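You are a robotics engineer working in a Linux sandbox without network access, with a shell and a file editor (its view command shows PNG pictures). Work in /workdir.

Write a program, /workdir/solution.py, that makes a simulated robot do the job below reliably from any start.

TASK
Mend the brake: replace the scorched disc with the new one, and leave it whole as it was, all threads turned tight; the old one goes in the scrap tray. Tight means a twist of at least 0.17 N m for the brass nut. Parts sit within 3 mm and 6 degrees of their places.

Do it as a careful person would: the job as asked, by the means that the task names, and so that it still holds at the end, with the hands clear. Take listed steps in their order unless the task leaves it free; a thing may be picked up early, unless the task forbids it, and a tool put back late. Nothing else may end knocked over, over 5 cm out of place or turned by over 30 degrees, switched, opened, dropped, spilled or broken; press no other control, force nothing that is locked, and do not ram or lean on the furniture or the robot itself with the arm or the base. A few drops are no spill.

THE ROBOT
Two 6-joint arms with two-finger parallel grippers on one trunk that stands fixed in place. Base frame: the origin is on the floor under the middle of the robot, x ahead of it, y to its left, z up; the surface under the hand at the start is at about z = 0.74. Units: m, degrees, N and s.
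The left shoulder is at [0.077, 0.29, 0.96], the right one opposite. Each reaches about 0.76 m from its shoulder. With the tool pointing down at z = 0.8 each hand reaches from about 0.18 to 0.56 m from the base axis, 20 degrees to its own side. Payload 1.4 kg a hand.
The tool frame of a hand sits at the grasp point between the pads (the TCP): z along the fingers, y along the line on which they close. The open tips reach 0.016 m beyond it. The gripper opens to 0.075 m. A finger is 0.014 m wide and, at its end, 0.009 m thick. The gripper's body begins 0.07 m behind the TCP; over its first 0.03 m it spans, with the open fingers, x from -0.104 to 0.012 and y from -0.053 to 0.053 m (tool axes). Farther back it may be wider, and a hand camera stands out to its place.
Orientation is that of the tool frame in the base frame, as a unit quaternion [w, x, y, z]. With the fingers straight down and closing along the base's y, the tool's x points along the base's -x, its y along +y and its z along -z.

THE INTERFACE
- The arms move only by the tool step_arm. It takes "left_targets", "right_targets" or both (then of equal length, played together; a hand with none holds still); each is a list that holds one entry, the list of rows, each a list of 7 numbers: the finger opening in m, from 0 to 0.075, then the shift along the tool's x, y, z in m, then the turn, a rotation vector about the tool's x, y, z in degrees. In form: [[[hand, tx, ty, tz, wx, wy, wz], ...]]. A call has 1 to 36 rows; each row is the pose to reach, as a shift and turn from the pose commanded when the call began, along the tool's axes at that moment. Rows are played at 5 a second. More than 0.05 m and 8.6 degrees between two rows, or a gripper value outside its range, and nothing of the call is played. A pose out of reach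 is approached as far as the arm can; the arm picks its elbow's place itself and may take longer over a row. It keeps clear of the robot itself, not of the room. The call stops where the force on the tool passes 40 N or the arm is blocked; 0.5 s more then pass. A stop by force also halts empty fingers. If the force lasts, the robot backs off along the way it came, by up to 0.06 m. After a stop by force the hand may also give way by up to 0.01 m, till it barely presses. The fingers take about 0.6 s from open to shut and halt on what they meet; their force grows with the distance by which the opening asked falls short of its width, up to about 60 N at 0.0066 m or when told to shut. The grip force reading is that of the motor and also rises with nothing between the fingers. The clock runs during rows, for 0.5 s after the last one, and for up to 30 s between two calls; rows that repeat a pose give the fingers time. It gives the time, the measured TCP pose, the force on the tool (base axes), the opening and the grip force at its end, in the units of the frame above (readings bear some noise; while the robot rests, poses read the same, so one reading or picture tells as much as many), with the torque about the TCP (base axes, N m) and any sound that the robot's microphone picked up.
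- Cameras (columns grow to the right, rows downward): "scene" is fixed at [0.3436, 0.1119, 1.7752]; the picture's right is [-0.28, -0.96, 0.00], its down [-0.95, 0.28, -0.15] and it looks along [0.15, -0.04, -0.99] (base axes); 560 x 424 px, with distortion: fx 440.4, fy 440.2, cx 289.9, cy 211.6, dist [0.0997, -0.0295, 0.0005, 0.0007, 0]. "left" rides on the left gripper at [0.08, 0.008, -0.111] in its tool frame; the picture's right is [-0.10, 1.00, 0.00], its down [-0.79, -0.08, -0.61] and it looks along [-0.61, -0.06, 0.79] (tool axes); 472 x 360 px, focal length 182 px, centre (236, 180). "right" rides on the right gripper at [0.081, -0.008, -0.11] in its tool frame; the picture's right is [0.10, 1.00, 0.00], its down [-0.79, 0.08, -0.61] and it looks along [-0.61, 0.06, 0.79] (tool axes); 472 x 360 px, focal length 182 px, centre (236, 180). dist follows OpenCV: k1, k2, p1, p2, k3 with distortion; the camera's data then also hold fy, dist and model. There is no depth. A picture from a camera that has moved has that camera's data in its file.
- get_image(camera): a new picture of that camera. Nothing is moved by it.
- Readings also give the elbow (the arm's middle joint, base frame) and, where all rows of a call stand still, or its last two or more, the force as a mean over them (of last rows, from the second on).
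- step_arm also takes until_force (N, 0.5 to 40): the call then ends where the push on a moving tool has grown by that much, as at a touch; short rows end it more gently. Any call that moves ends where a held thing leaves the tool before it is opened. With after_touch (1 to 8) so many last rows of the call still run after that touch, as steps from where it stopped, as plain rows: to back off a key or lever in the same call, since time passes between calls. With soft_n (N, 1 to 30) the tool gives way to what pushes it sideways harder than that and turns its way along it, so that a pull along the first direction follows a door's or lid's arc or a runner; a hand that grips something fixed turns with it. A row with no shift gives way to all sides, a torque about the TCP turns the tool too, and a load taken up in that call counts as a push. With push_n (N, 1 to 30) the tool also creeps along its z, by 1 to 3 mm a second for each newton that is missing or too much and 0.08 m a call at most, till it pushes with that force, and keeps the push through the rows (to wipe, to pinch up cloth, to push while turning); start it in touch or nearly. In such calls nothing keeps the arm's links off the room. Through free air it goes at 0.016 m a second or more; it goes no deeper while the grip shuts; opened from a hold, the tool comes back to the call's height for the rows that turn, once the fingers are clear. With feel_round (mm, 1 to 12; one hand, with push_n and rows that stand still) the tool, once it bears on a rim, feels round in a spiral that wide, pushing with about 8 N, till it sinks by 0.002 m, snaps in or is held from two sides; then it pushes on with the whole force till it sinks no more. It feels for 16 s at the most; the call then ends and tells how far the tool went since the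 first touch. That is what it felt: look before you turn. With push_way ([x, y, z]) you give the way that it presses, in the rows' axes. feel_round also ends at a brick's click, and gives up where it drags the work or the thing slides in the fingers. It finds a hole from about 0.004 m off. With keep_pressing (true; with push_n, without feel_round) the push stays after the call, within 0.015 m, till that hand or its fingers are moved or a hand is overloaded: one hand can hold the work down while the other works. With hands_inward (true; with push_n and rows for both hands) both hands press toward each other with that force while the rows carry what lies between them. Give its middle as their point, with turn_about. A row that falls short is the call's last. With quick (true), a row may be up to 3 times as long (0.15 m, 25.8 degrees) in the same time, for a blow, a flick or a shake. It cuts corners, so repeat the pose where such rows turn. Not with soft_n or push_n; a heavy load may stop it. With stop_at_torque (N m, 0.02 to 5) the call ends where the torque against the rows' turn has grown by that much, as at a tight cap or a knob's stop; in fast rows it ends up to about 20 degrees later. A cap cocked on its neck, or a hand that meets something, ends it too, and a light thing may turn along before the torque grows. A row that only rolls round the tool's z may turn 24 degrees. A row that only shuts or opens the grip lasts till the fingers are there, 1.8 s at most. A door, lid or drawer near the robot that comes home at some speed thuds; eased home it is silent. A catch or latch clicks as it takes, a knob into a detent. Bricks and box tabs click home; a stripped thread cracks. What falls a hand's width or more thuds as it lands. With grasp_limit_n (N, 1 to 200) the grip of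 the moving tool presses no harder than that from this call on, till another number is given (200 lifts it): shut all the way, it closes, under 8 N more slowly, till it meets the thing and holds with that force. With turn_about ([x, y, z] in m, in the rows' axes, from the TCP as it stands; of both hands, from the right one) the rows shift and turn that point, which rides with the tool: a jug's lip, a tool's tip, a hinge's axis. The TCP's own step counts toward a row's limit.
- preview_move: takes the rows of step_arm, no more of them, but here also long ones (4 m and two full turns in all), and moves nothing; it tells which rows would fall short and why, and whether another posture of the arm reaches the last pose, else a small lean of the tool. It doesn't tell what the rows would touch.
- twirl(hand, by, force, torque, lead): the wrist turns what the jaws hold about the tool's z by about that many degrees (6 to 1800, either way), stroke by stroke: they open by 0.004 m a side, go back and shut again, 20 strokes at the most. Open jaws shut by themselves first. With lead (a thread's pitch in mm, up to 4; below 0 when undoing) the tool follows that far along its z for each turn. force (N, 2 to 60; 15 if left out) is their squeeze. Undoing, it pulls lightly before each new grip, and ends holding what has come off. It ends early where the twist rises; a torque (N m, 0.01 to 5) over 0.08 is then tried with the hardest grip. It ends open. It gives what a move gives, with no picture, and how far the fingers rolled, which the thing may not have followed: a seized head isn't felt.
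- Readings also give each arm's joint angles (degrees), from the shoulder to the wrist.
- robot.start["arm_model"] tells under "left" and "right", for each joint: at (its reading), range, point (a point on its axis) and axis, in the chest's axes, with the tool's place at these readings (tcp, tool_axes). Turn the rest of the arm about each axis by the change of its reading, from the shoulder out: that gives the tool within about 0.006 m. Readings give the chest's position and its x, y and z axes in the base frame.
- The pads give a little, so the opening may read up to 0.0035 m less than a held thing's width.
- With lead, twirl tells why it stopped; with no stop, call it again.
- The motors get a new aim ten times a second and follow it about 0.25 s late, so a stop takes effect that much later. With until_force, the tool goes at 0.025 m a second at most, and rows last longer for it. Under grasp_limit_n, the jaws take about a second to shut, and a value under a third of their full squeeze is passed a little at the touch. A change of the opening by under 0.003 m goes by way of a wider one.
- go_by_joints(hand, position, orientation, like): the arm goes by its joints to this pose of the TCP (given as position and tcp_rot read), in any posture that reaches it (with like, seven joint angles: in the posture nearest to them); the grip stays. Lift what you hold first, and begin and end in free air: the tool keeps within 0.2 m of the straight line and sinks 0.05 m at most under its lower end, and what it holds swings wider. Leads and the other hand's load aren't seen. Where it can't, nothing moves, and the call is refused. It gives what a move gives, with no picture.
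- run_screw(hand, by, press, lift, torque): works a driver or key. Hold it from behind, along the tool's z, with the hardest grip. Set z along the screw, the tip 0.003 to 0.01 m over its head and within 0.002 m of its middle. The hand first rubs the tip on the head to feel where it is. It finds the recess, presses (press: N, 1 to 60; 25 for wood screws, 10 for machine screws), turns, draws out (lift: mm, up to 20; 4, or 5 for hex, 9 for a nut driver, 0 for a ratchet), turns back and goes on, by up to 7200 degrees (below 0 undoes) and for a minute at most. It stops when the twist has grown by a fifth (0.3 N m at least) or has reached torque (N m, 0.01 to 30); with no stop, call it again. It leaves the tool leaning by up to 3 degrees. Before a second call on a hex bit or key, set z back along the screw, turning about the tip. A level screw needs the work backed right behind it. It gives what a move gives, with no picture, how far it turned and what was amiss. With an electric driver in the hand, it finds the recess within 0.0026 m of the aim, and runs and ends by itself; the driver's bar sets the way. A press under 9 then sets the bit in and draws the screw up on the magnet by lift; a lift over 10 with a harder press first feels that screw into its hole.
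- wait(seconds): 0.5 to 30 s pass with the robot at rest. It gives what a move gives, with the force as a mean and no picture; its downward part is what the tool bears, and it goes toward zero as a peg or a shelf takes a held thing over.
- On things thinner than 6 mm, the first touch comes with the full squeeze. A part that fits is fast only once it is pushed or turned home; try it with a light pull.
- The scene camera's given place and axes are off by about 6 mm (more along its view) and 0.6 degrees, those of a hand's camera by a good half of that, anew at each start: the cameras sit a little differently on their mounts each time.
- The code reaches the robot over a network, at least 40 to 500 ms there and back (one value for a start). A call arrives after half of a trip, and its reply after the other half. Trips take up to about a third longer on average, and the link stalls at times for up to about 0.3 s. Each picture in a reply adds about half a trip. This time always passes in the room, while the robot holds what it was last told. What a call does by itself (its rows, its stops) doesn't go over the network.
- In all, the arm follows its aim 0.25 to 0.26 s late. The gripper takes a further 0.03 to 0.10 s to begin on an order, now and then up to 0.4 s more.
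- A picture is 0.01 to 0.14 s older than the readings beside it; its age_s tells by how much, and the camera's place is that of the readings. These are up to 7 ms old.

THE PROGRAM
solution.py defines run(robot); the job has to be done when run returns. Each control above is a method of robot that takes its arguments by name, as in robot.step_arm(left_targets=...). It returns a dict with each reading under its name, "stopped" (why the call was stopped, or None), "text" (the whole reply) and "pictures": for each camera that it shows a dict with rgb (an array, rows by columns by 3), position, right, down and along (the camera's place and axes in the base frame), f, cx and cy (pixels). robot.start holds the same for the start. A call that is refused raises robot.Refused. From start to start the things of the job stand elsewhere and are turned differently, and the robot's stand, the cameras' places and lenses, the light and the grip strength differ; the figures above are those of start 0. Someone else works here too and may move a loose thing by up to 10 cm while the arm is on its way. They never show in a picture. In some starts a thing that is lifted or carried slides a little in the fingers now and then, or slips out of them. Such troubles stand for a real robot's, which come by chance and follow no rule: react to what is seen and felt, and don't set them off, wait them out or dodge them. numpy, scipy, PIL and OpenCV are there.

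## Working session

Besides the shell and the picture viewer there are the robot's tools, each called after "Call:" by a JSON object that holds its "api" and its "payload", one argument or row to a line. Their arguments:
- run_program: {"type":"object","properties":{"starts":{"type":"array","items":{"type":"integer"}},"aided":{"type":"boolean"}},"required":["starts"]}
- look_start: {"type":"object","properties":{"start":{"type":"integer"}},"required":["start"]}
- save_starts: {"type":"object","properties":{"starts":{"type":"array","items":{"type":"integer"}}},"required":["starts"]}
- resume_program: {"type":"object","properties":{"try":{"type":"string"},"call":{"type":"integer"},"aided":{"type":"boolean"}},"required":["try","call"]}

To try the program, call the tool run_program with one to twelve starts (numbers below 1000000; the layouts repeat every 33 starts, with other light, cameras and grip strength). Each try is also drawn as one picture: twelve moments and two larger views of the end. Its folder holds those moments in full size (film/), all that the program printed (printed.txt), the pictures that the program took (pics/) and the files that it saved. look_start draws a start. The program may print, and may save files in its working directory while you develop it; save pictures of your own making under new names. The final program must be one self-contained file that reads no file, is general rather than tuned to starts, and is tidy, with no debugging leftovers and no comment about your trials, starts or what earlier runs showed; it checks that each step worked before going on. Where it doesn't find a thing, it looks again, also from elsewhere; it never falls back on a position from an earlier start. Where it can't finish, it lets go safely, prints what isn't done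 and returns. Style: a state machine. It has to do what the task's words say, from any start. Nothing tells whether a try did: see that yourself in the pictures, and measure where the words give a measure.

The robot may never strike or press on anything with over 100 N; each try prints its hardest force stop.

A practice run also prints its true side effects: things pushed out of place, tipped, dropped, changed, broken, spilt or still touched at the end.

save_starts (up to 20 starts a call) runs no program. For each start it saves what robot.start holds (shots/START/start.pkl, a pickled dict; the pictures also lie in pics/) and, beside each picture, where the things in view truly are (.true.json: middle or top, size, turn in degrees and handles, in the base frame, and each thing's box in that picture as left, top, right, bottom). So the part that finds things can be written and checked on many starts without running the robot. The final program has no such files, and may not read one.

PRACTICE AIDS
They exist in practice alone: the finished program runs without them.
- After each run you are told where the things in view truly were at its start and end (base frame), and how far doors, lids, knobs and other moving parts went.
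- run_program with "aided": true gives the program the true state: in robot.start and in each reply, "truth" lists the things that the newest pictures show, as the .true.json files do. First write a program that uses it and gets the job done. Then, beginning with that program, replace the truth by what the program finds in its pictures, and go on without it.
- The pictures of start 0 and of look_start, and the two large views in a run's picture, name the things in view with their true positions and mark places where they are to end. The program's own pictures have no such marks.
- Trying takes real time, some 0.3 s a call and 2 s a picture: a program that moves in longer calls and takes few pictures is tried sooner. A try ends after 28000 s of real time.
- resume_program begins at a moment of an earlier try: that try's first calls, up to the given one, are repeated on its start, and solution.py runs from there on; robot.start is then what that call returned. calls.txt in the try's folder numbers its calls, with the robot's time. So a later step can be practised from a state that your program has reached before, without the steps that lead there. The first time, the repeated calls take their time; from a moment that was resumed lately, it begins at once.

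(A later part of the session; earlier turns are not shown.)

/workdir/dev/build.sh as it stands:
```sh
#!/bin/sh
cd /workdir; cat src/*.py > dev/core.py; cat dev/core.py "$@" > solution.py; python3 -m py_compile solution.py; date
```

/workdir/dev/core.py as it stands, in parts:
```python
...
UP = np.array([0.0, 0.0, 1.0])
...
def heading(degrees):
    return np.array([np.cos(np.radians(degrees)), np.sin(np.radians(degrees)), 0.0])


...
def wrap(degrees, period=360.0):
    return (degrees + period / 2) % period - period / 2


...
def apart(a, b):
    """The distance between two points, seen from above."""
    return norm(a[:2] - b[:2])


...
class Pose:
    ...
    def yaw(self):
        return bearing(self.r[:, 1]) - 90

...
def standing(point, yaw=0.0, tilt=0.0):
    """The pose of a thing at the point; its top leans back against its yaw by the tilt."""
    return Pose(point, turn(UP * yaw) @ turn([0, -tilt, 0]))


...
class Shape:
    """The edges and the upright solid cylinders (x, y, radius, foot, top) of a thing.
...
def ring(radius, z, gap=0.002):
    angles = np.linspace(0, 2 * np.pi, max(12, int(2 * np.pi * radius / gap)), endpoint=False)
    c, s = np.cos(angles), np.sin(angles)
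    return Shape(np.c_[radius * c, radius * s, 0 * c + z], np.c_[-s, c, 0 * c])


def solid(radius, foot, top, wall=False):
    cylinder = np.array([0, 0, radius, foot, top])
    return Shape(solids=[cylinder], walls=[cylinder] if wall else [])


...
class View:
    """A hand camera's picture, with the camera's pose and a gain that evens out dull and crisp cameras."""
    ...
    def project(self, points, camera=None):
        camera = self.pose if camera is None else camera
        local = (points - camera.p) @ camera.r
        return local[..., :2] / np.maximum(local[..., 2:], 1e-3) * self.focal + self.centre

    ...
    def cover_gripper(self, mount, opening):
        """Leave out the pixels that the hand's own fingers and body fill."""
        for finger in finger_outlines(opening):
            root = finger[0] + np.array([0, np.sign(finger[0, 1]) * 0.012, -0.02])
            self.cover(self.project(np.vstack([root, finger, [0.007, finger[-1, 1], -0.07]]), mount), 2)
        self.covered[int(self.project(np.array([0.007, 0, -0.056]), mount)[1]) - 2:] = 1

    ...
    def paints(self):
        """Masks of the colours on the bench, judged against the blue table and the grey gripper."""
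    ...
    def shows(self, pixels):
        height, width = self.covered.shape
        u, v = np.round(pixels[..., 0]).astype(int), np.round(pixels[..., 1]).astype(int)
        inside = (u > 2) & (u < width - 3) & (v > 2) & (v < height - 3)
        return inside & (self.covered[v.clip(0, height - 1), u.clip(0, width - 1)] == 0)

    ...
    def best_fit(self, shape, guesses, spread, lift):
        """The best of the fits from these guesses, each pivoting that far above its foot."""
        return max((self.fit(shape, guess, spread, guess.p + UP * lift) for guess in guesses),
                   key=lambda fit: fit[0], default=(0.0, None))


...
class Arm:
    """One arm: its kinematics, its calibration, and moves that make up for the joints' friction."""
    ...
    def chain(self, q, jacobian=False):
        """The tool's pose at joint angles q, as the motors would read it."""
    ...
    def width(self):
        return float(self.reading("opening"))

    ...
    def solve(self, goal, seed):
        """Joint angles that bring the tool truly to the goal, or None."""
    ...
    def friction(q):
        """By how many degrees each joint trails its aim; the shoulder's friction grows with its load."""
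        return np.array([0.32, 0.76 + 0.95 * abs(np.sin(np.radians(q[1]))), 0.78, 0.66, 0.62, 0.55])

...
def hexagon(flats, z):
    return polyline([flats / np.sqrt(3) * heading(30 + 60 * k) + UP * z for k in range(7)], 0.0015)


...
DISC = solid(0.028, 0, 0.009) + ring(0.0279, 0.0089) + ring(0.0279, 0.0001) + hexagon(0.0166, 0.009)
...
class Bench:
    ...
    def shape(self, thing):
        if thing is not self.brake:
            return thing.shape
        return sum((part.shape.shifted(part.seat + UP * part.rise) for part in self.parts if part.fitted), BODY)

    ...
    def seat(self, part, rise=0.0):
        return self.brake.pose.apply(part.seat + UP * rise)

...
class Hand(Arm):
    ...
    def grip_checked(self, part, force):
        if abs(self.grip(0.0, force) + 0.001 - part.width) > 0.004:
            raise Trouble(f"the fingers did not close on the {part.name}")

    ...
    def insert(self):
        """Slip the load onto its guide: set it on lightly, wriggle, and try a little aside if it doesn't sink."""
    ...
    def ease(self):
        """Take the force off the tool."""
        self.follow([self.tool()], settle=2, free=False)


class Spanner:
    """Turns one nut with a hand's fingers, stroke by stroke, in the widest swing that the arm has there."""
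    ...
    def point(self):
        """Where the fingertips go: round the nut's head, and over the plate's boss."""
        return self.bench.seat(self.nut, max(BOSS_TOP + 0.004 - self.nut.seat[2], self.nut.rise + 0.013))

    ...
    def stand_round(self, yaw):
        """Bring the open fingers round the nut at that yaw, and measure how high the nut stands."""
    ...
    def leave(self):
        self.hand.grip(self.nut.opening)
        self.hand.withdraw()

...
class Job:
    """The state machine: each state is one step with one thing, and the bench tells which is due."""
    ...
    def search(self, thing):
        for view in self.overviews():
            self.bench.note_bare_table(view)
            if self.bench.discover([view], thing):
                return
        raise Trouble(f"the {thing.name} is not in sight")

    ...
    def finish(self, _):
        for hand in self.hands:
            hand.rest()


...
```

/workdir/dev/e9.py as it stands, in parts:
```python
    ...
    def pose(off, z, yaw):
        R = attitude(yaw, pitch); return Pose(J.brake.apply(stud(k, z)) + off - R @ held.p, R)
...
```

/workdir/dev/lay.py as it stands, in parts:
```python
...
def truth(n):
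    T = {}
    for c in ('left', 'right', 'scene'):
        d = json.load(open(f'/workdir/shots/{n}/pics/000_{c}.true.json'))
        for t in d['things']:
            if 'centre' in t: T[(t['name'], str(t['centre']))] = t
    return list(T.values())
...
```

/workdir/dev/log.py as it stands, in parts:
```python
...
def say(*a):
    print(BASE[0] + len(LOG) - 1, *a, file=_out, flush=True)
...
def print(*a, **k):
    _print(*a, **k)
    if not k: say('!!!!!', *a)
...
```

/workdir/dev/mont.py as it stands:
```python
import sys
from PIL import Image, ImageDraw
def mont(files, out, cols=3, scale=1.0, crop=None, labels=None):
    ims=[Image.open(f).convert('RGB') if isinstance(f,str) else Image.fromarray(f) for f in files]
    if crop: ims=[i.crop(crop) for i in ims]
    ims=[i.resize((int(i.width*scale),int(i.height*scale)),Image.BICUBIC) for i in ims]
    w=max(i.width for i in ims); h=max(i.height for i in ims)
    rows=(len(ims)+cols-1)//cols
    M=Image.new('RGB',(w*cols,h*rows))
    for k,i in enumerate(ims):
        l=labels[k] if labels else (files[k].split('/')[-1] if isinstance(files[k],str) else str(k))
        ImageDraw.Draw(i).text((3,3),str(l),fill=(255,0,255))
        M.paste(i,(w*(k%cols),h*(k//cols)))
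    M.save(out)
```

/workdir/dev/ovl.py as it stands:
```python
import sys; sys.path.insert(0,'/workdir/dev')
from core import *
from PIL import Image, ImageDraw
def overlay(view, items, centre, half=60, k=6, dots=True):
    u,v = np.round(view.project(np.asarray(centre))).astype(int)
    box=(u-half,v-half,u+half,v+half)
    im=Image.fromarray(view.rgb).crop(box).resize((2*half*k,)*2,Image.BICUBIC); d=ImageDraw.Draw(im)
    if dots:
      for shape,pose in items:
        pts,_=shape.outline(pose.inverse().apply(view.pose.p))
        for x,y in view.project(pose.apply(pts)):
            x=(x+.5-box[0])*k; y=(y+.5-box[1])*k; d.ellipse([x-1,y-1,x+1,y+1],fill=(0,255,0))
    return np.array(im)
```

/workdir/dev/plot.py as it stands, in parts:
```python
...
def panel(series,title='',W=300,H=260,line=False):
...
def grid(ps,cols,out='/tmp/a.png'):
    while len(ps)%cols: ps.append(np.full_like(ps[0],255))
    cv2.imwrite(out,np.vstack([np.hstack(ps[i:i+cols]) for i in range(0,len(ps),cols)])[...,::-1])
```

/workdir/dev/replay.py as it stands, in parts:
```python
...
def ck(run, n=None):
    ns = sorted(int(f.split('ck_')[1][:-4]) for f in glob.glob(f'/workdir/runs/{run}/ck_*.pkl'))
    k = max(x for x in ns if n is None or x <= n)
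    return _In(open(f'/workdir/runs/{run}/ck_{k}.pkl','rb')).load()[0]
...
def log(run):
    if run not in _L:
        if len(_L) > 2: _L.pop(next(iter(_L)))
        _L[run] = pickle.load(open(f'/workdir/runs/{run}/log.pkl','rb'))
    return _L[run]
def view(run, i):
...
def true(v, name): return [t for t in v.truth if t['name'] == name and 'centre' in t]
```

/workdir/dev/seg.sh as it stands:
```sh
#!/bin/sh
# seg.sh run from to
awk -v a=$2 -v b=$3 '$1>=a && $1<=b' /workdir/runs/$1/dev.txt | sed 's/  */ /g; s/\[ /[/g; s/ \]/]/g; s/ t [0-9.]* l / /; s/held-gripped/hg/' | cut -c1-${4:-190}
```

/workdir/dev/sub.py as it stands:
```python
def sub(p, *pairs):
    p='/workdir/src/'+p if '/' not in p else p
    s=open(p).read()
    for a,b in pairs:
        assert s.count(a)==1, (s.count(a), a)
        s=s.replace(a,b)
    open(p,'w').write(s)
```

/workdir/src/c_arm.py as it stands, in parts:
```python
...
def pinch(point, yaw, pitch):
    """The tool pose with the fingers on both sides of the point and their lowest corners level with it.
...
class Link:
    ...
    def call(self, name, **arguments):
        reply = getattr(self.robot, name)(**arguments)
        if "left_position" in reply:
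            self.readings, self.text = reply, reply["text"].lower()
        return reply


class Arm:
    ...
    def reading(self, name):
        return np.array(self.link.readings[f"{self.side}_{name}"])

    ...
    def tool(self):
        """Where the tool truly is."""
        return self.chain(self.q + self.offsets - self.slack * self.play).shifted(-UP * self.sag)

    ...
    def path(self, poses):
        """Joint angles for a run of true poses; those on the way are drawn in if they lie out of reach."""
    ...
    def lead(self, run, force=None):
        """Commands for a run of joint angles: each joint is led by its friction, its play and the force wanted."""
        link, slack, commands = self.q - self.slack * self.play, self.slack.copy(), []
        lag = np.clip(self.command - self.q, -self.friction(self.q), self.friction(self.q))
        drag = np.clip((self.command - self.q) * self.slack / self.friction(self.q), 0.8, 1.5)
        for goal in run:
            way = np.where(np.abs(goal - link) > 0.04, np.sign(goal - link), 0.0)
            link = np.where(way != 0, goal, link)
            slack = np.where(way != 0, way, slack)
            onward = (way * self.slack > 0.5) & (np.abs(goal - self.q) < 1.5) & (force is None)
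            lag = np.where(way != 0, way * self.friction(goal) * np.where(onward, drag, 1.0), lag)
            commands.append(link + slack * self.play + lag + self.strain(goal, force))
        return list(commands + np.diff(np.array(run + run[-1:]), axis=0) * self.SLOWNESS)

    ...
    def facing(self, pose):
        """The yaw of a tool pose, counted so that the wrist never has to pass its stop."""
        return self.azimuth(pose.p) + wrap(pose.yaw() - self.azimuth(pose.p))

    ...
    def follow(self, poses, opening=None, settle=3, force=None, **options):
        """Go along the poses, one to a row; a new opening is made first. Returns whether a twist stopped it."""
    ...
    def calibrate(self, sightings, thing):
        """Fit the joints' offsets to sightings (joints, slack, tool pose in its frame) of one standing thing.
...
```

```bash
cd /workdir/dev && export OMP_NUM_THREADS=1 && grep -h ">>" ../runs/016_*/dev.txt | grep -v "torque grew" | cut -d' ' -f5- | cut -c1-150 | sort | uniq -c | sort -rn | head; grep -h "see brake" ../runs/016_start133/dev.txt | awk '$1>225 && $1<300' | cut -c1-90 | tail -12; cat > v.py <<'EOF'
from replay import *
ims = []
for run, n in (('016_start133', 266), ('016_start148', 543)):
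    v = view(run, n); J = ck(run, n + 1); B = J.bench; sh = B.shape(B.brake)
    ims.append(overlay(v, [(sh, B.brake.pose)], B.brake.pose.p + UP * .03, 80, 4))
cv2.imwrite('/tmp/a.png', np.hstack(ims)[..., ::-1])
EOF
python3 v.py; cd ..; dev/seg.sh 016_start148 536 543 150
```

```text
      8 >> step_arm heard: pop
      6 >> step_arm heard: snap
      1 >> step_arm heard: thud, thud
234  see brake ok q [0.59] 511.1 64.6 740.1 y-1.8 t0.5
236  see brake ok q [0.59] 511.6 65.0 740.3 y-1.9 t0.3
241  see brake ok q [0.58] 512.1 64.9 740.4 y-1.9 t0.4
246  see brake ok q [0.58] 512.0 65.2 740.3 y-2.0 t0.3
249  see brake ok q [0.57] 512.1 64.7 740.3 y-2.7 t0.4
253  see brake ok q [0.59] 512.3 64.9 740.2 y-2.0 t0.3
259  see brake ok q [0.59] 512.7 64.9 740.5 y-1.6 t0.3
266  see brake FAILED q [0.3  0.3  0.27] 512.7 64.9 740.5 y-1.6 t0.3
279  see brake ok q [0.39 0.38 0.39] 509.9 68.9 741.5 y-3.5 t0.8
281  see brake ok q [0.34 0.35 0.34] 510.1 69.4 741.4 y-3.3 t1.0
283  see brake ok q [0.33 0.33 0.45] 511.5 65.3 739.6 y-3.2 t0.1
298  see brake ok q [0.66] 511.7 66.2 739.7 y-2.4 t0.4
536 stroke<run_down [595.4 189.1 817.1] y-73 [-0.7 2.8 -2. 1.1 -0.1 0.3] F [-7.0, 0.8, -0.5] Mz 0.08 op 0.0229 21.8 
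537 stand_round<run_down [592.9 173.7 815.4] y47 [0.2 1.5 -3.7 0.2 0.5 0.3] F [-6.7, 4.7, -0.2] Mz -0.04 op 0.0443 0.1 
538 truth P 554 170 788 y-79 | N 592 176 802 y142 | N 473 279 753 y-145 | B 554 169 767 y-79
538 see brake ok q [0.57] 559.6 172.1 741.0 y10.1 t0.4
538 sits nut q 0.73 rise 3.3 tilt 0.0 count 3.3
539 trim<stand_round [593.6 173.2 820.3] y46 [1.2 0.7 1.3 0.1 0.1 -0.1] F [7.1, -3.3, -1.1] Mz 0.04 op 0.0443 0.0 
540 grip<grip_checked<run_down [592.3 172.5 818.8] y46 F [8.3, -3.5, -0.3] Mz -0.03 op 0.0227 22.0 
541 stroke<run_down [594.6 193.3 816.8] y-73 [-1.2 6.7 -1.9 1.4 0.1 0.7] F [-9.0, -0.7, 0.1] Mz 0.01 op 0.0227 21.3 
542 stand_round<run_down [592.5 172.3 815.9] y46 [0.1 -0.2 -2.8 -0.2 0.2 -0.1] F [-7.3, 4.5, -0.6] Mz -0.08 op 0.0439 0.1 
543 truth D 554 176 774 y167 | P 553 176 788 y-75 | N 592 185 801 y24 | B 554 176 767 y-76 | T 541 -152 754 y-72
543 see brake FAILED q [0.27 0.3 0.31] 559.6 172.1 741.0 y10.1 t0.4
543 !!!!! run_down: the brake is not where it was
```

View /tmp/a.png

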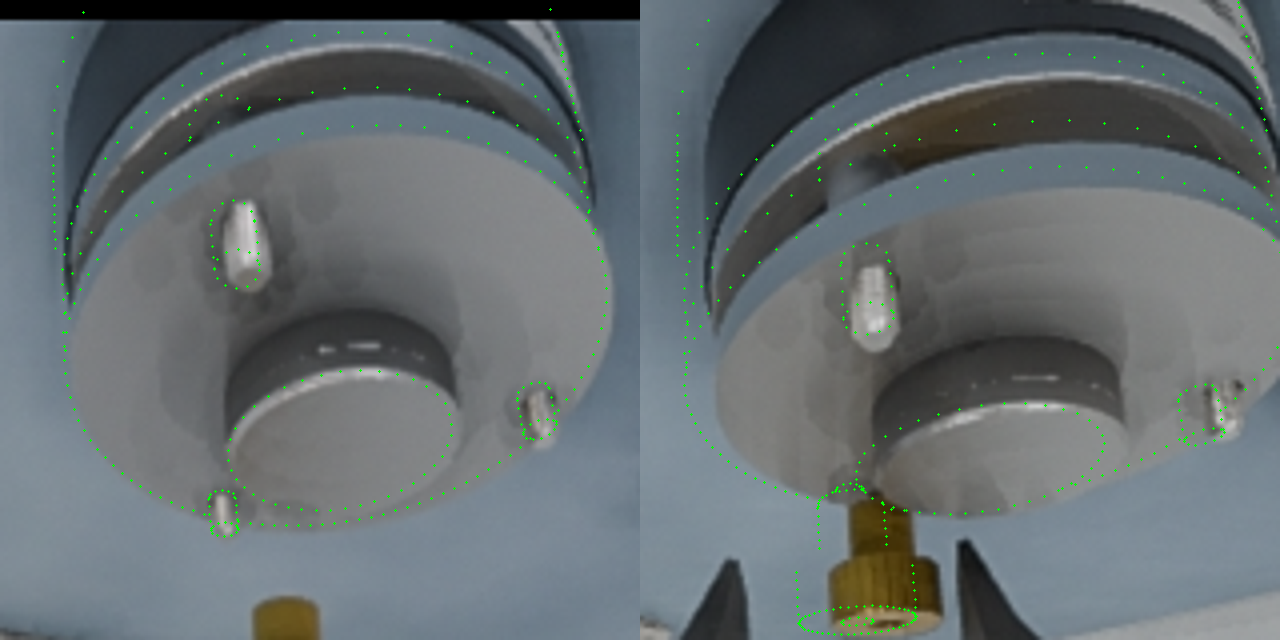

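```bash
cd /workdir/dev && export OMP_NUM_THREADS=1 && cat > t_ik.py <<'EOF'
from replay import *
import itertools
run = sys.argv[1]; A = ck(run).left; S = pickle.load(open('/tmp/seq_%s.pkl' % run, 'rb'))
S = S[:next((k for k, e in enumerate(S) if e['flag']), len(S))]
# linearised: e = real - mine (joint radians); J at my command
steps = []; marks = []
for e in S:
    c = e['cs']; tr = np.zeros(6); ex = e['q0'].copy()
    for c0, c1 in zip(c[:-1], c[1:]):
        J = A.chain(c1, True)[1].copy(); J[:3] = np.degrees(J[:3]); steps += [(J, np.radians(c1 - c0) / 2)] * 2
        st = np.clip(ex, c1 - Arm.friction(c1), c1 + Arm.friction(c1)) - ex; tr = np.where(st * tr < 0, 0, tr) + st; ex = ex + st
    steps += [(J, np.zeros(6))] * 3
    if e['who'].startswith(('stand_round', 'aim_at', 'approach', 'withdraw', 'carry', 'calib', 'overv', 'take', 'rest')) and (np.abs(tr[1:4]) > 1).all() and np.abs(e['q'] - ex).max() < 2:
        marks.append((len(steps) - 1, *(e['q'] - ex), *np.sign(tr)))
M = np.array(marks); idx = M[:, 0].astype(int); Js = np.array([s[0] for s in steps]); D = np.array([s[1] for s in steps])
out = []
for lam, w in itertools.product((.01, .02, .035, .05, .08), (.15, .3, 1)):
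    W = np.array([1, 1, 1, w, w, w])[:, None]; Jw = Js * W
    G = np.einsum('nji,njk->nik', Jw, np.linalg.solve(Jw @ Jw.transpose(0, 2, 1) + lam ** 2 * np.eye(6), Jw))
    for tol, rt in itertools.product((.0005, .001, .0015, .002, .003), (.005, .02)):
        e = np.zeros(6); E = np.zeros((len(D), 6))
        for n in range(len(D)):
            e = e - D[n]
            for it in range(30):
                x = Js[n] @ e
                if x[0] ** 2 + x[1] ** 2 + x[2] ** 2 < tol ** 2 and x[3] ** 2 + x[4] ** 2 + x[5] ** 2 < rt ** 2: break
                e = e - G[n] @ e
            E[n] = e
        P = np.degrees(E[idx]); X = np.c_[np.ones(len(M)), M[:, 9]]
        r = [np.std(M[:, 1 + j] - P[:, j] - np.c_[X[:, 0], M[:, 7 + j]] @ np.linalg.lstsq(np.c_[X[:, 0], M[:, 7 + j]], M[:, 1 + j] - P[:, j], rcond=None)[0]) for j in range(6)]
        out.append((round(r[2], 3), lam, w, tol, rt, round(np.corrcoef(P[:, 2], M[:, 3])[0, 1], 2), round(P[:, 2].std(), 2), np.round(r, 2)))
print(len(M), M[:, 1:7].std(0).round(2))
for o in sorted(out, key=lambda o: o[0])[:6]: print(o)
print(max(out, key=lambda o: o[5]))
EOF
(timeout 550 python3 t_ik.py 016_start133 > /tmp/o1 & timeout 550 python3 t_ik.py 016_start148 > /tmp/o2; wait); cat /tmp/o1 /tmp/o2 | sed 's/np.float64//g'
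```

```text
109 [0.14 0.34 0.55 0.36 0.25 0.18]
((0.555), 0.01, 1, 0.0005, 0.005, (-0.28), (0.03), array([0.13, 0.33, 0.55, 0.37, 0.23, 0.16]))
((0.555), 0.01, 1, 0.0005, 0.02, (-0.28), (0.03), array([0.13, 0.33, 0.55, 0.37, 0.23, 0.16]))
((0.555), 0.01, 1, 0.001, 0.005, (-0.28), (0.03), array([0.13, 0.33, 0.55, 0.37, 0.23, 0.16]))
((0.555), 0.01, 1, 0.001, 0.02, (-0.28), (0.03), array([0.13, 0.33, 0.55, 0.37, 0.23, 0.16]))
((0.555), 0.01, 1, 0.0015, 0.005, (-0.28), (0.03), array([0.13, 0.33, 0.55, 0.37, 0.23, 0.16]))
((0.555), 0.01, 1, 0.0015, 0.02, (-0.28), (0.03), array([0.13, 0.33, 0.55, 0.37, 0.23, 0.16]))
((0.582), 0.05, 0.3, 0.0005, 0.005, (-0.11), (0.27), array([0.13, 0.34, 0.58, 0.39, 0.22, 0.16]))
100 [0.13 0.35 0.49 0.33 0.16 0.14]
((0.476), 0.02, 1, 0.003, 0.02, (0.14), (0.16), array([0.12, 0.34, 0.48, 0.32, 0.16, 0.14]))
((0.479), 0.01, 0.15, 0.003, 0.02, (0.12), (0.15), array([0.12, 0.34, 0.48, 0.32, 0.16, 0.14]))
((0.48), 0.02, 1, 0.001, 0.005, (0.13), (0.16), array([0.12, 0.34, 0.48, 0.32, 0.16, 0.14]))
((0.48), 0.02, 1, 0.001, 0.02, (0.13), (0.16), array([0.12, 0.34, 0.48, 0.32, 0.16, 0.14]))
((0.48), 0.02, 1, 0.0015, 0.005, (0.13), (0.16), array([0.12, 0.34, 0.48, 0.32, 0.16, 0.14]))
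((0.48), 0.02, 1, 0.0015, 0.02, (0.13), (0.16), array([0.12, 0.34, 0.48, 0.32, 0.16, 0.14]))
((0.634), 0.05, 1, 0.003, 0.02, (0.17), (0.78), array([0.12, 0.41, 0.63, 0.39, 0.27, 0.2 ]))
```

```bash
cd /workdir/dev && export OMP_NUM_THREADS=1 && cat > t_ac.py <<'EOF'
from replay import *
from plot import *
ps = []; pairs = []
for run in ('016_start133', '016_start148', '016_start155', '016_start156'):
    L = log(run); R = []
    for e in pickle.load(open('/tmp/seq_%s.pkl' % run, 'rb')):
        if e['flag']: break
        if not e['who'].startswith(('stand_round', 'aim_at', 'approach', 'withdraw', 'carry', 'calib', 'overv', 'take', 'rest', 'stroke')): continue
        c = e['cs']; tr = np.zeros(6); ex = e['q0'].copy()
        for cc in c[1:]:
            st = np.clip(ex, cc - Arm.friction(cc), cc + Arm.friction(cc)) - ex; tr = np.where(st * tr < 0, 0, tr) + st; ex = ex + st
        if (np.abs(tr[1:4]) > .8).all() and not e['who'].startswith('stroke'):
            az = heading(-e['q'][0]); d = e['J'][:3] @ (e['q'] - ex)
            R.append((L[e['i']][2]['clock'], 1000 * d @ az, 1000 * d @ np.cross(UP, az), 1000 * d[2], e['i'], len(c), np.sign(tr[2])))
    R = np.array(R); R = R[np.abs(R[:, 1]) < 6]; x = R[:, 1] - R[:, 1].mean(); dt = np.abs(R[:, 0, None] - R[:, 0])
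    print(run, 'sd radial %.2f' % x.std(), [(hi, round(float((x[:, None] * x)[(dt > lo) & (dt <= hi)].mean() / x.var()), 2)) for lo, hi in ((0.1, 4), (4, 8), (8, 14), (14, 25), (25, 60), (60, 200))])
    m = R[:, 0] < 600; ps.append(panel([(R[m, 0], R[m, 1])], 'radial', W=1500, H=190, line=True))
grid(ps, 1)
EOF
python3 t_ac.py
```

```text
016_start133 sd radial 1.26 [(4, 0.38), (8, 0.73), (14, 0.08), (25, 0.19), (60, 0.03), (200, -0.02)]
016_start148 sd radial 1.23 [(4, 0.14), (8, -0.12), (14, 0.08), (25, -0.03), (60, 0.08), (200, 0.03)]
016_start155 sd radial 1.32 [(4, 0.55), (8, -0.14), (14, 0.22), (25, 0.23), (60, 0.17), (200, -0.03)]
016_start156 sd radial 1.30 [(4, 0.55), (8, 0.11), (14, 0.11), (25, 0.18), (60, 0.01), (200, 0.0)]
```

```bash
cd /workdir/dev && cat > t_e2.py <<'EOF'
import glob, re, sys, numpy as np, collections
for pat in sys.argv[1:]:
    E = collections.defaultdict(list)
    for f in glob.glob('/workdir/runs/%s_*/dev.txt' % pat):
        for l in open(f):
            w = l.split(); m = re.search(r' l \[.*?\] y-?\d+ \[(.*?)\] F', l)
            if m and w[2] == 't': E[w[1]].append([float(x) for x in m[1].split()][:3])
    for k, v in sorted(E.items()):
        v = np.array(v)
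        if len(v) > 25 and k.startswith(('trim', 'aim', 'stand', 'take', 'stroke')): print(pat, k.ljust(24), len(v), 'xy', np.percentile(np.hypot(v[:, 0], v[:, 1]), [25, 50, 90]).round(1), 'z', np.percentile(v[:, 2], [2, 10, 50, 90, 98]).round(1))
EOF
python3 t_e2.py 015 016
```

```text
015 aim_at_seat<insert       121 xy [0.8 1.2 2.1] z [-3.  -1.4  0.2  1.7  2.7]
015 stand_round<undo         514 xy [0.8 1.3 2.3] z [-2.1 -1.1  0.2  1.5  3.1]
015 stroke<undo              569 xy [0.5 0.9 2.1] z [-2.9 -1.4  0.   1.2  2. ]
015 take<fetch               265 xy [0.7 1.1 2.5] z [-2.2 -1.1  0.2  1.6  2.6]
015 take<pass_on             29 xy [0.9 1.2 1.9] z [-5.6 -1.5  0.2  2.6  2.9]
015 take<scrap               28 xy [0.8 1.2 2.7] z [-2.6 -1.9  0.4  1.9  2.3]
015 take<take_off            81 xy [0.7 1.5 2.4] z [-4.9 -1.7  1.4  3.   3.7]
015 trim<aim_at_seat         211 xy [0.7 1.1 1.9] z [-3.3 -1.5  0.1  1.2  2.3]
015 trim<approach_seat       68 xy [0.9 1.6 2.6] z [-2.2 -1.3  0.4  1.9  2.4]
015 trim<set_down            39 xy [1.  1.5 3.6] z [-4.5 -2.  -0.4  1.5  2.8]
015 trim<stand_round         70 xy [0.9 1.6 2.9] z [-3.8 -2.5  0.2  3.3  5.9]
015 trim<take                66 xy [0.7 1.1 2.9] z [-1.9 -0.8  0.3  2.1  3.2]
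016 aim_at_seat<insert       46 xy [0.9 1.5 3. ] z [-3.2 -2.4 -1.2  1.2  2.6]
016 stand_round<run_down     224 xy [0.8 1.2 2.5] z [-4.  -2.3  0.4  3.1  4.1]
016 stand_round<tighten      40 xy [1.4 2.1 3.1] z [-4.4 -2.9 -1.   0.4  3.6]
016 stand_round<undo         362 xy [0.9 1.3 2.3] z [-4.  -2.4  0.3  2.8  4.3]
016 stroke<run_down          256 xy [1.  1.4 5.2] z [-3.8 -2.7 -0.6  0.9  1.3]
016 stroke<tighten           40 xy [1.4 2.2 2.9] z [-4.7 -3.3 -1.7  0.1  0.8]
016 stroke<undo              398 xy [0.6 1.2 2.7] z [-3.8 -2.3 -0.2  1.4  2.3]
016 take<fetch               154 xy [0.7 1.3 4. ] z [-5.8 -3.4 -0.   1.8  2.5]
016 take<pass_on             35 xy [1.  1.8 2.7] z [-5.6 -2.5 -0.1  3.   6.4]
016 take<take_off            64 xy [0.9 1.6 3.1] z [-5.6 -3.8  1.4  3.4  5.3]
016 trim<aim_at_seat         136 xy [0.6 1.  2.3] z [-3.  -2.4 -0.2  1.8  3.5]
016 trim<approach_seat       45 xy [0.9 1.3 3. ] z [-4.2 -3.4 -1.1  1.7  2.7]
016 trim<stand_round         329 xy [0.7 1.3 2.9] z [-3.9 -2.2  0.3  3.   5.8]
016 trim<take                37 xy [0.6 1.1 2.7] z [-2.8 -2.4 -0.4  1.3  1.7]
```

```bash
cd /workdir && cat > /tmp/ed2.py <<'EOF'
import sys; sys.path.insert(0,'/workdir/dev')
from sub import sub
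sub('c_arm.py',
 ('''        drag = np.clip((self.command - self.q) * self.slack / self.friction(self.q), 0.8, 1.5)
''',''),
 ('''            onward = (way * self.slack > 0.5) & (np.abs(goal - self.q) < 1.5) & (force is None)
            lag = np.where(way != 0, way * self.friction(goal) * np.where(onward, drag, 1.0), lag)
''','''            lag = np.where(way != 0, way * self.friction(goal), lag)
'''))
EOF
python3 /tmp/ed2.py; cat > dev/x_tq.py <<'EOF'

def main(robot):
    job = Job(robot); job.calibrate(job.bench.brake); hand, bench = job.left, job.bench
    def yaws(nut):
        o = hand.link.call('get_image', camera='left'); T = [t for t in o['truth'] if 'centre' in t]
        b = [t for t in T if t['name'] in ('brake body', 'end plate')][0]
        n = min((t for t in T if t['name'] == 'brass nut'), key=lambda t: apart(np.array(t['centre']) - np.array(b['centre']), bench.seat(nut) - bench.brake.pose.p))
        return n['yaw'], b['yaw']
    for nut in (bench.nuts[0], bench.nuts[2]):
        S = Spanner(hand, nut); first = (S.low + S.high) / 2 + 10
        S.stand_round(first); hand.grip_checked(nut, 200)
        hand.follow([pinch(S.point(), first, S.pitch)], settle=1, force=-UP * 16)
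        y = hand.facing(hand.tool()); y0 = y; say('TQ nut pitch', S.pitch, yaws(nut))
        for steps in ([1] * 5 + [2] * 3 + [5] * 4, [-5] * 3 + [-2] * 24):
            for k, d in enumerate(steps):
                y += d
                hand.follow([pinch(S.point(), y, S.pitch)], settle=1, force=-UP * 16)
                say('TQ %.1f %.1f roll %.2f Mz %.2f' % (y - y0, hand.facing(hand.tool()) - y0, (hand.command - hand.q)[5], hand.reading('moment')[2]), yaws(nut) if k % 4 == 3 else '')
                if 'crack' in hand.link.text: break
        hand.ease(); S.leave()
    job.finish(None)
EOF
dev/build.sh dev/log.py dev/x_tq.py
```

```text
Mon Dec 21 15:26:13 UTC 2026
```

Call:
{"api": "run_program", "payload": {
  "starts": [4,9],
  "aided": true
}}

```text
start 4: the program ran to its end; ended at 220 s after 137 calls; force stops 0; side effects: none; picture: runs/017_start4/film.png
truly, at the start (base frame, m): new disc middle [0.475, 0.187, 0.744], turned 155.0 degrees; end plate middle [0.505, 0.06, 0.788], turned -90.0 degrees; brass nut middle [0.544, 0.06, 0.798], turned -90.0 degrees; brass nut middle [0.485, 0.094, 0.798], turned -90.0 degrees; brass nut middle [0.485, 0.026, 0.798], turned -90.0 degrees; scrap tray top [0.516, -0.119, 0.744], turned -113.0 degrees; scrap tray middle [0.516, -0.119, 0.754], turned -113.0 degrees; brake body middle [0.505, 0.06, 0.767], turned -90.0 degrees
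truly, at the end (base frame, m): new disc middle [0.475, 0.187, 0.744], turned 155.0 degrees; end plate middle [0.505, 0.06, 0.788], turned -91.0 degrees; brass nut middle [0.544, 0.06, 0.798], turned -115.0 degrees; brass nut middle [0.486, 0.094, 0.798], turned -90.0 degrees; brass nut middle [0.485, 0.027, 0.798], turned -111.0 degrees; scrap tray top [0.516, -0.119, 0.744], turned -113.0 degrees; steel cycloid disc middle [0.434, -0.499, 0.744], turned -55.0 degrees; bronze cycloid disc middle [0.435, -0.599, 0.744], turned -75.0 degrees; output flange middle [0.535, -0.48, 0.769], turned -80.0 degrees; brake body middle [0.505, 0.06, 0.767], turned -91.0 degrees; eccentric cam middle [0.525, -0.55, 0.744], turned 20.0 degrees; eccentric cam middle [0.525, -0.61, 0.744], turned -50.0 degrees

start 9: the program ran to its end; ended at 194 s after 137 calls; force stops 0; side effects: none; picture: runs/017_start9/film.png
truly, at the start (base frame, m): new disc middle [0.405, 0.21, 0.744], turned 159.0 degrees; end plate middle [0.505, 0.21, 0.788], turned -90.0 degrees; brass nut middle [0.544, 0.21, 0.798], turned -90.0 degrees; brass nut middle [0.486, 0.244, 0.798], turned -90.0 degrees; brass nut middle [0.486, 0.176, 0.798], turned -90.0 degrees; scrap tray top [0.432, -0.054, 0.744], turned -92.0 degrees; brake body middle [0.505, 0.21, 0.767], turned -90.0 degrees; scrap tray middle [0.432, -0.054, 0.754], turned -92.0 degrees; steel cycloid disc middle [0.434, -0.349, 0.744], turned -55.0 degrees
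truly, at the end (base frame, m): new disc middle [0.405, 0.21, 0.744], turned 159.0 degrees; end plate middle [0.505, 0.21, 0.788], turned -90.0 degrees; brass nut middle [0.544, 0.21, 0.798], turned -111.0 degrees; brass nut middle [0.486, 0.244, 0.798], turned -90.0 degrees; brass nut middle [0.485, 0.176, 0.798], turned -112.0 degrees; scrap tray top [0.432, -0.054, 0.744], turned -92.0 degrees; bronze cycloid disc middle [0.435, -0.449, 0.744], turned -75.0 degrees; steel cycloid disc middle [0.434, -0.349, 0.744], turned -55.0 degrees; brake body middle [0.505, 0.21, 0.767], turned -90.0 degrees; eccentric cam middle [0.525, -0.4, 0.744], turned 20.0 degrees; eccentric cam middle [0.525, -0.46, 0.744], turned -50.0 degrees; output flange middle [0.535, -0.33, 0.769], turned -80.0 degrees; reducer base middle [0.495, -0.6, 0.761], turned -90.0 degrees; scrap tray middle [0.432, -0.054, 0.754], turned -92.0 degrees
```

```bash
cd /workdir && for s in 4 9; do grep -E " TQ |>>" runs/017_start$s/dev.txt | cut -d' ' -f3- | sed 's/roll //; s/Mz //' | awk '/nut/{printf "\n%s\n",$0; next}{printf "%s| ",$0}'; done
```

```text
nut pitch 12 (-90.0, -90.0)
1.0 0.1 1.13 -0.10 | 2.0 1.0 1.29 -0.17 | 3.0 2.2 1.06 -0.14 | 4.0 3.3 0.93 -0.12 (-87.0, -90.0)| 5.0 4.5 0.79 -0.17 | 7.0 6.1 1.13 -0.15 | 9.0 8.2 0.97 -0.14 | 11.0 10.4 0.80 -0.16 (-80.0, -90.0)| 16.0 15.2 0.97 -0.11 | 21.0 20.2 0.94 -0.06 | 26.0 25.1 1.04 -0.08 | 31.0 30.1 1.06 -0.10 (-60.0, -90.0)| 26.0 26.3 -1.26 0.04 | 21.0 21.4 -1.35 0.08 | 16.0 16.3 -1.23 0.07 | 14.0 14.6 -1.48 0.07 (-76.0, -90.0)| 12.0 12.6 -1.42 0.10 | 10.0 10.4 -1.26 0.07 | 8.0 8.9 -1.70 0.14 | 6.0 6.6 -1.44 0.08 (-83.0, -90.0)| 4.0 4.7 -1.57 0.10 | 2.0 2.9 -1.71 0.10 | 0.0 0.9 -1.74 0.16 | -2.0 -1.0 -1.87 0.18 (-91.0, -90.0)| -4.0 -2.9 -1.90 0.17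 | -6.0 -5.0 -1.82 0.19 | -8.0 -6.9 -1.85 0.22 | -10.0 -8.6 -2.18 0.24 (-98.0, -90.0)| -12.0 -10.6 -2.10 0.27 | -14.0 -12.4 -2.33 0.30 | -16.0 -14.4 -2.26 0.31 | -18.0 -16.1 -2.59 0.34 (-106.0, -90.0)| -20.0 -18.3 -2.41 0.33 | -22.0 -20.1 -2.54 0.33 | -24.0 -22.0 -2.67 0.39 | -26.0 -24.4 -2.30 0.25 (-108.0, -90.0)| -28.0 -26.0 -2.64 0.34 | -30.0 -27.8 -2.88 0.37 | -32.0 -29.9 -2.71 0.40 | 
nut pitch 32 (-90.0, -90.0)
1.0 0.2 0.80 -0.07 | 2.0 1.1 0.76 -0.12 | 3.0 2.2 0.82 -0.10 | 4.0 2.8 1.18 -0.13 (-88.0, -90.0)| 5.0 4.3 0.64 -0.13 | 7.0 6.2 0.78 -0.15 | 9.0 8.3 0.64 -0.14 | 11.0 9.7 1.19 -0.10 (-81.0, -90.0)| 16.0 15.3 0.55 -0.10 | 21.0 19.8 1.10 -0.11 | 26.0 25.4 0.37 -0.09 | 31.0 30.2 0.55 -0.10 (-61.0, -90.0)| 26.0 26.4 -1.73 0.06 | 21.0 21.4 -1.60 0.06 | 16.0 16.0 -1.25 0.06 | 14.0 14.1 -1.35 0.07 (-77.0, -90.0)| 12.0 12.1 -1.23 0.09 | 10.0 10.2 -1.39 0.10 | 8.0 8.2 -1.35 0.14 | 6.0 6.0 -1.18 0.10 (-86.0, -90.0)| 4.0 4.5 -1.62 0.17 | 2.0 2.3 -1.44 0.17 | 0.0 0.8 -1.86 0.16 | -2.0 -1.1 -1.97 0.15 (-93.0, -90.0)| -4.0 -3.0 -2.07 0.19 | -6.0 -5.2 -1.77 0.20 | -8.0 -7.2 -1.77 0.25 | -10.0 -9.1 -1.87 0.22 (-101.0, -90.0)| -12.0 -10.9 -2.06 0.30 | -14.0 -12.7 -2.16 0.33 | -16.0 -14.6 -2.26 0.35 | -18.0 -16.1 -2.77 0.38 (-108.0, -90.0)| -20.0 -18.0 -2.87 0.38 | -22.0 -20.0 -2.89 0.46 | -24.0 -21.9 -2.91 0.46 | -26.0 -24.3 -2.55 0.39 (-113.0, -90.0)| -28.0 -26.2 -2.60 0.36 | -30.0 -28.1 -2.65 0.39 | -32.0 -30.2 -2.52 0.41 | 
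nut pitch 12 (-90.0, -90.0)
1.0 0.4 1.18 -0.16 | 2.0 1.2 1.34 -0.18 | 3.0 2.2 1.31 -0.14 | 4.0 3.2 1.27 -0.14 (-87.0, -90.0)| 5.0 4.5 1.03 -0.14 | 7.0 6.1 1.37 -0.12 | 9.0 8.6 0.90 -0.12 | 11.0 10.2 1.23 -0.13 (-79.0, -90.0)| 16.0 15.3 1.18 -0.08 | 21.0 20.5 0.95 -0.12 | 26.0 25.5 0.94 -0.04 | 31.0 30.4 1.04 -0.13 (-59.0, -90.0)| 26.0 26.4 -1.07 0.09 | 21.0 21.4 -1.05 0.03 | 16.0 16.5 -1.12 0.07 | 14.0 14.4 -1.06 0.10 (-75.0, -90.0)| 12.0 12.5 -1.19 0.09 | 10.0 10.4 -1.03 0.13 | 8.0 8.6 -1.26 0.12 | 6.0 6.7 -1.30 0.09 (-82.0, -90.0)| 4.0 4.8 -1.43 0.09 | 2.0 2.7 -1.26 0.17 | 0.0 0.8 -1.38 0.13 | -2.0 -1.2 -1.41 0.13 (-89.0, -90.0)| -4.0 -3.1 -1.43 0.16 | -6.0 -5.0 -1.56 0.20 | -8.0 -6.6 -1.88 0.19 | -10.0 -8.8 -1.81 0.22 (-95.0, -90.0)| -12.0 -10.7 -1.83 0.23 | -14.0 -12.6 -1.96 0.26 | -16.0 -14.2 -2.28 0.26 | -18.0 -16.2 -2.31 0.29 (-103.0, -90.0)| -20.0 -18.2 -2.33 0.29 | -22.0 -20.0 -2.56 0.39 | -24.0 -21.7 -2.79 0.40 | -26.0 -23.6 -2.82 0.38 (-108.0, -90.0)| -28.0 -25.8 -2.65 0.40 | -30.0 -27.3 -3.08 0.44 | -32.0 -29.1 -3.32 0.48 |   >> step_arm left hand out of reach, approached as far as the arm can: row 1 (row 1: the arm can't take that pose from this posture; short by 0.0 m and 3.0 degrees)| 
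nut pitch 12 (-90.0, -90.0)
1.0 0.2 1.22 -0.11 | 2.0 1.3 1.18 -0.16 | 3.0 1.9 1.55 -0.14 | 4.0 2.9 1.52 -0.14 (-87.0, -90.0)| 5.0 4.1 1.38 -0.13 | 7.0 6.2 1.21 -0.12 | 9.0 8.2 1.25 -0.13 | 11.0 10.1 1.29 -0.09 (-80.0, -90.0)| 16.0 15.0 1.34 -0.11 | 21.0 20.2 1.11 -0.10 | 26.0 25.4 0.80 -0.12 | 31.0 30.2 1.01 -0.07 (-60.0, -90.0)| 26.0 26.5 -1.40 0.05 | 21.0 21.5 -1.29 0.05 | 16.0 16.5 -1.26 0.07 | 14.0 14.4 -1.11 0.11 (-76.0, -90.0)| 12.0 12.7 -1.45 0.07 | 10.0 10.6 -1.28 0.09 | 8.0 8.5 -1.12 0.09 | 6.0 6.4 -1.05 0.09 (-84.0, -90.0)| 4.0 4.8 -1.38 0.12 | 2.0 2.6 -1.22 0.11 | 0.0 0.8 -1.34 0.15 | -2.0 -1.0 -1.57 0.14 (-91.0, -90.0)| -4.0 -3.2 -1.40 0.20 | -6.0 -4.9 -1.63 0.18 | -8.0 -6.9 -1.66 0.22 | -10.0 -8.6 -1.88 0.23 (-99.0, -90.0)| -12.0 -10.6 -1.90 0.26 | -14.0 -12.7 -1.83 0.28 | -16.0 -14.4 -2.06 0.34 | -18.0 -15.9 -2.49 0.32 (-106.0, -90.0)| -20.0 -17.9 -2.52 0.37 | -22.0 -19.7 -2.65 0.38 | -24.0 -21.8 -2.57 0.36 | -26.0 -24.1 -2.31 0.31 (-110.0, -90.0)| -28.0 -26.6 -1.74 0.30 | -30.0 -28.5 -1.88 0.32 | -32.0 -30.2 -2.12 0.37 |   >> step_arm left hand out of reach, approached as far as the arm can: row 1 (row 1: the arm can't take that pose from this posture; short by 0.0 m and 3.0 degrees)| 
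```

```bash
cd /workdir/dev && export OMP_NUM_THREADS=1 && cat > mkv.py <<'EOF'
"""Collect views of discs with the pose estimated and the truth."""
from replay import *
import re
out = []
for run in sys.argv[2:]:
    for l in open(f'/workdir/runs/{run}/dev.txt'):
        m = re.match(r'(\d+) +(see|load) (new disc|scorched disc) (?:ok |FAILED )?q \[(.*?)\] (\S+) (\S+) (\S+) y(\S+) t', l)
        if not m: continue
        i = int(m[1]); v = view(run, i); T = true(v, m[3])
        if T: out.append(dict(run=run, i=i, kind=m[2], name=m[3], failed='FAILED' in l, p=np.array([float(m[k]) for k in (5, 6, 7)]) / 1000, yaw=float(m[8]), truth=T[0], pic=log(run)[i][2]['pictures'][v.arm.side], pose=v.pose, gain=v.gain, mount=v.arm.mount, width=v.arm.width(), side=v.arm.side))
pickle.dump(out, open(sys.argv[1], 'wb'))
EOF
(python3 mkv.py /tmp/dv1.pkl 016_start{133,136,138,139,148,155,156,161} & python3 mkv.py /tmp/dv2.pkl 015_start{100,101,104,111,123,128}; wait); cat > t_hex.py <<'EOF'
from replay import *
D = pickle.load(open('/tmp/dv1.pkl', 'rb')) + pickle.load(open('/tmp/dv2.pkl', 'rb'))
def mk(d): v = View(d['pic'], d['pose'], d['gain']); v.cover_gripper(d['mount'], d['width']); return v
N = [d for d in D if d['name'] == 'new disc']; N = N[::2]
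V = [mk(d) for d in N]; rng = np.random.default_rng(0); off = rng.uniform(-7.5, 7.5, len(N))
base = solid(0.028, 0, 0.009) + ring(0.0279, 0.0089) + ring(0.0279, 0.0001)
for af, spin in ((.0166, 3), (.0166, 12), (.0166, 40), (.017, 40), (.0174, 40), (.0178, 40)):
    sh = base + hexagon(af, .009); R = []
    for d, v, o in zip(N, V, off):
        y = d['truth']['yaw'] + 90; q, P = v.best_fit(sh, [standing(d['p'], y + o + k) for k in (-15, 0, 15)], [4, 4, 1.2, .5, .5, spin], .009)
        R.append((d['kind'] == 'load', q, wrap(P.yaw() - y, 60)))
    R = np.array(R)
    print(af, spin, *[('q %.2f' % np.median(R[m, 1]), np.percentile(R[m, 2], [2, 10, 50, 90, 98]).round(1)) for m in (R[:, 0] == 0, R[:, 0] == 1)])
O = [d for d in D if d['name'] == 'scorched disc' and not (d['failed'] and d['i'] > 300 and '155' not in d['run'])]
top = ring(0.0279, 0.0089); top = Shape(top.points, top.tangents, np.cross(UP, top.tangents))
for name, sh in (('full', DISC), ('silhouette', solid(0.028, 0, 0.009, True) + top + ring(0.0279, 0.0001))):
    R = np.array([(d['kind'] == 'load', d['truth']['centre'][2] > .746, mk(d).best_fit(sh, [standing(d['p'], d['yaw'])], [4, 4, 2, .5, .5, 3], .009)[0]) for d in O])
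    print(name, *[np.percentile(R[m, 2], [0, 10, 50]).round(2) for m in ((R[:, 0] == 0) & (R[:, 1] == 0), (R[:, 0] == 0) & (R[:, 1] == 1), R[:, 0] == 1)])
C = []
for d in O[::3]:
    v = mk(d); px = v.project(d['p'] + UP * .009 + np.array([.02 * heading(a) for a in range(0, 360, 30)])); px = px[v.shows(px)].astype(int)
    lab = cv2.GaussianBlur(v.lab, (0, 0), 1.0); P = v.paints(); C.append(np.r_[np.median(lab[px[:, 1], px[:, 0]], 0), np.median(lab[P['table']], 0), np.median(lab[-85:-15, 195:275], (0, 1))])
print(np.percentile(C, [0, 10, 50, 90, 100], axis=0).round(1))
EOF
python3 t_hex.py
```

```text
0.0166 3 ('q 0.84', array([-8.3, -6.9, -0.7,  4.9,  5.5])) ('q 0.71', array([-13.4,  -9.3,  -2.5,   4.1,   8.7]))
0.0166 12 ('q 0.84', array([-5. , -3.3, -0.4,  3.7,  8.2])) ('q 0.71', array([-13.7,  -6.8,  -2. ,   3. ,   4.6]))
0.0166 40 ('q 0.84', array([-4.4, -2.9, -0.4,  2. ,  7. ])) ('q 0.71', array([-11.7,  -6.4,  -0.9,   3.6,   6.7]))
0.017 40 ('q 0.84', array([-3.8, -1.8,  0.2,  1.5,  2.3])) ('q 0.73', array([-6.6, -4.1, -0.9,  2.9,  5.6]))
0.0174 40 ('q 0.82', array([-6.4, -1.8,  0.4,  2.1,  4.5])) ('q 0.73', array([-4.8, -3.5, -0.7,  2. ,  4.2]))
0.0178 40 ('q 0.79', array([-14.5,  -5.3,   0.1,   5.7,   8.4])) ('q 0.72', array([-7. , -3.4, -0.6,  2.3,  4.5]))
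full [0.34 0.58 0.65] [0.06 0.37 0.7 ] [0.36 0.55 0.59]
silhouette [0.27 0.86 0.91] [0.08 0.84 0.94] [0.41 0.83 0.93]
[[  9.4  -2.1  -5.3  46.3  -4.9 -10.9   7.3  -1.2  -1.2]
 [ 12.9   2.5   4.1  53.   -4.8 -10.1  12.2  -1.   -1. ]
 [ 18.9   3.8   5.7  60.9  -2.5  -7.   15.2   0.    0.2]
 [ 26.5   5.3   8.   67.   -1.8  -3.6  19.9   0.6   1.8]
 [ 43.7   6.7   9.2  68.   -1.2  -3.   23.3   1.2   3.1]]
```

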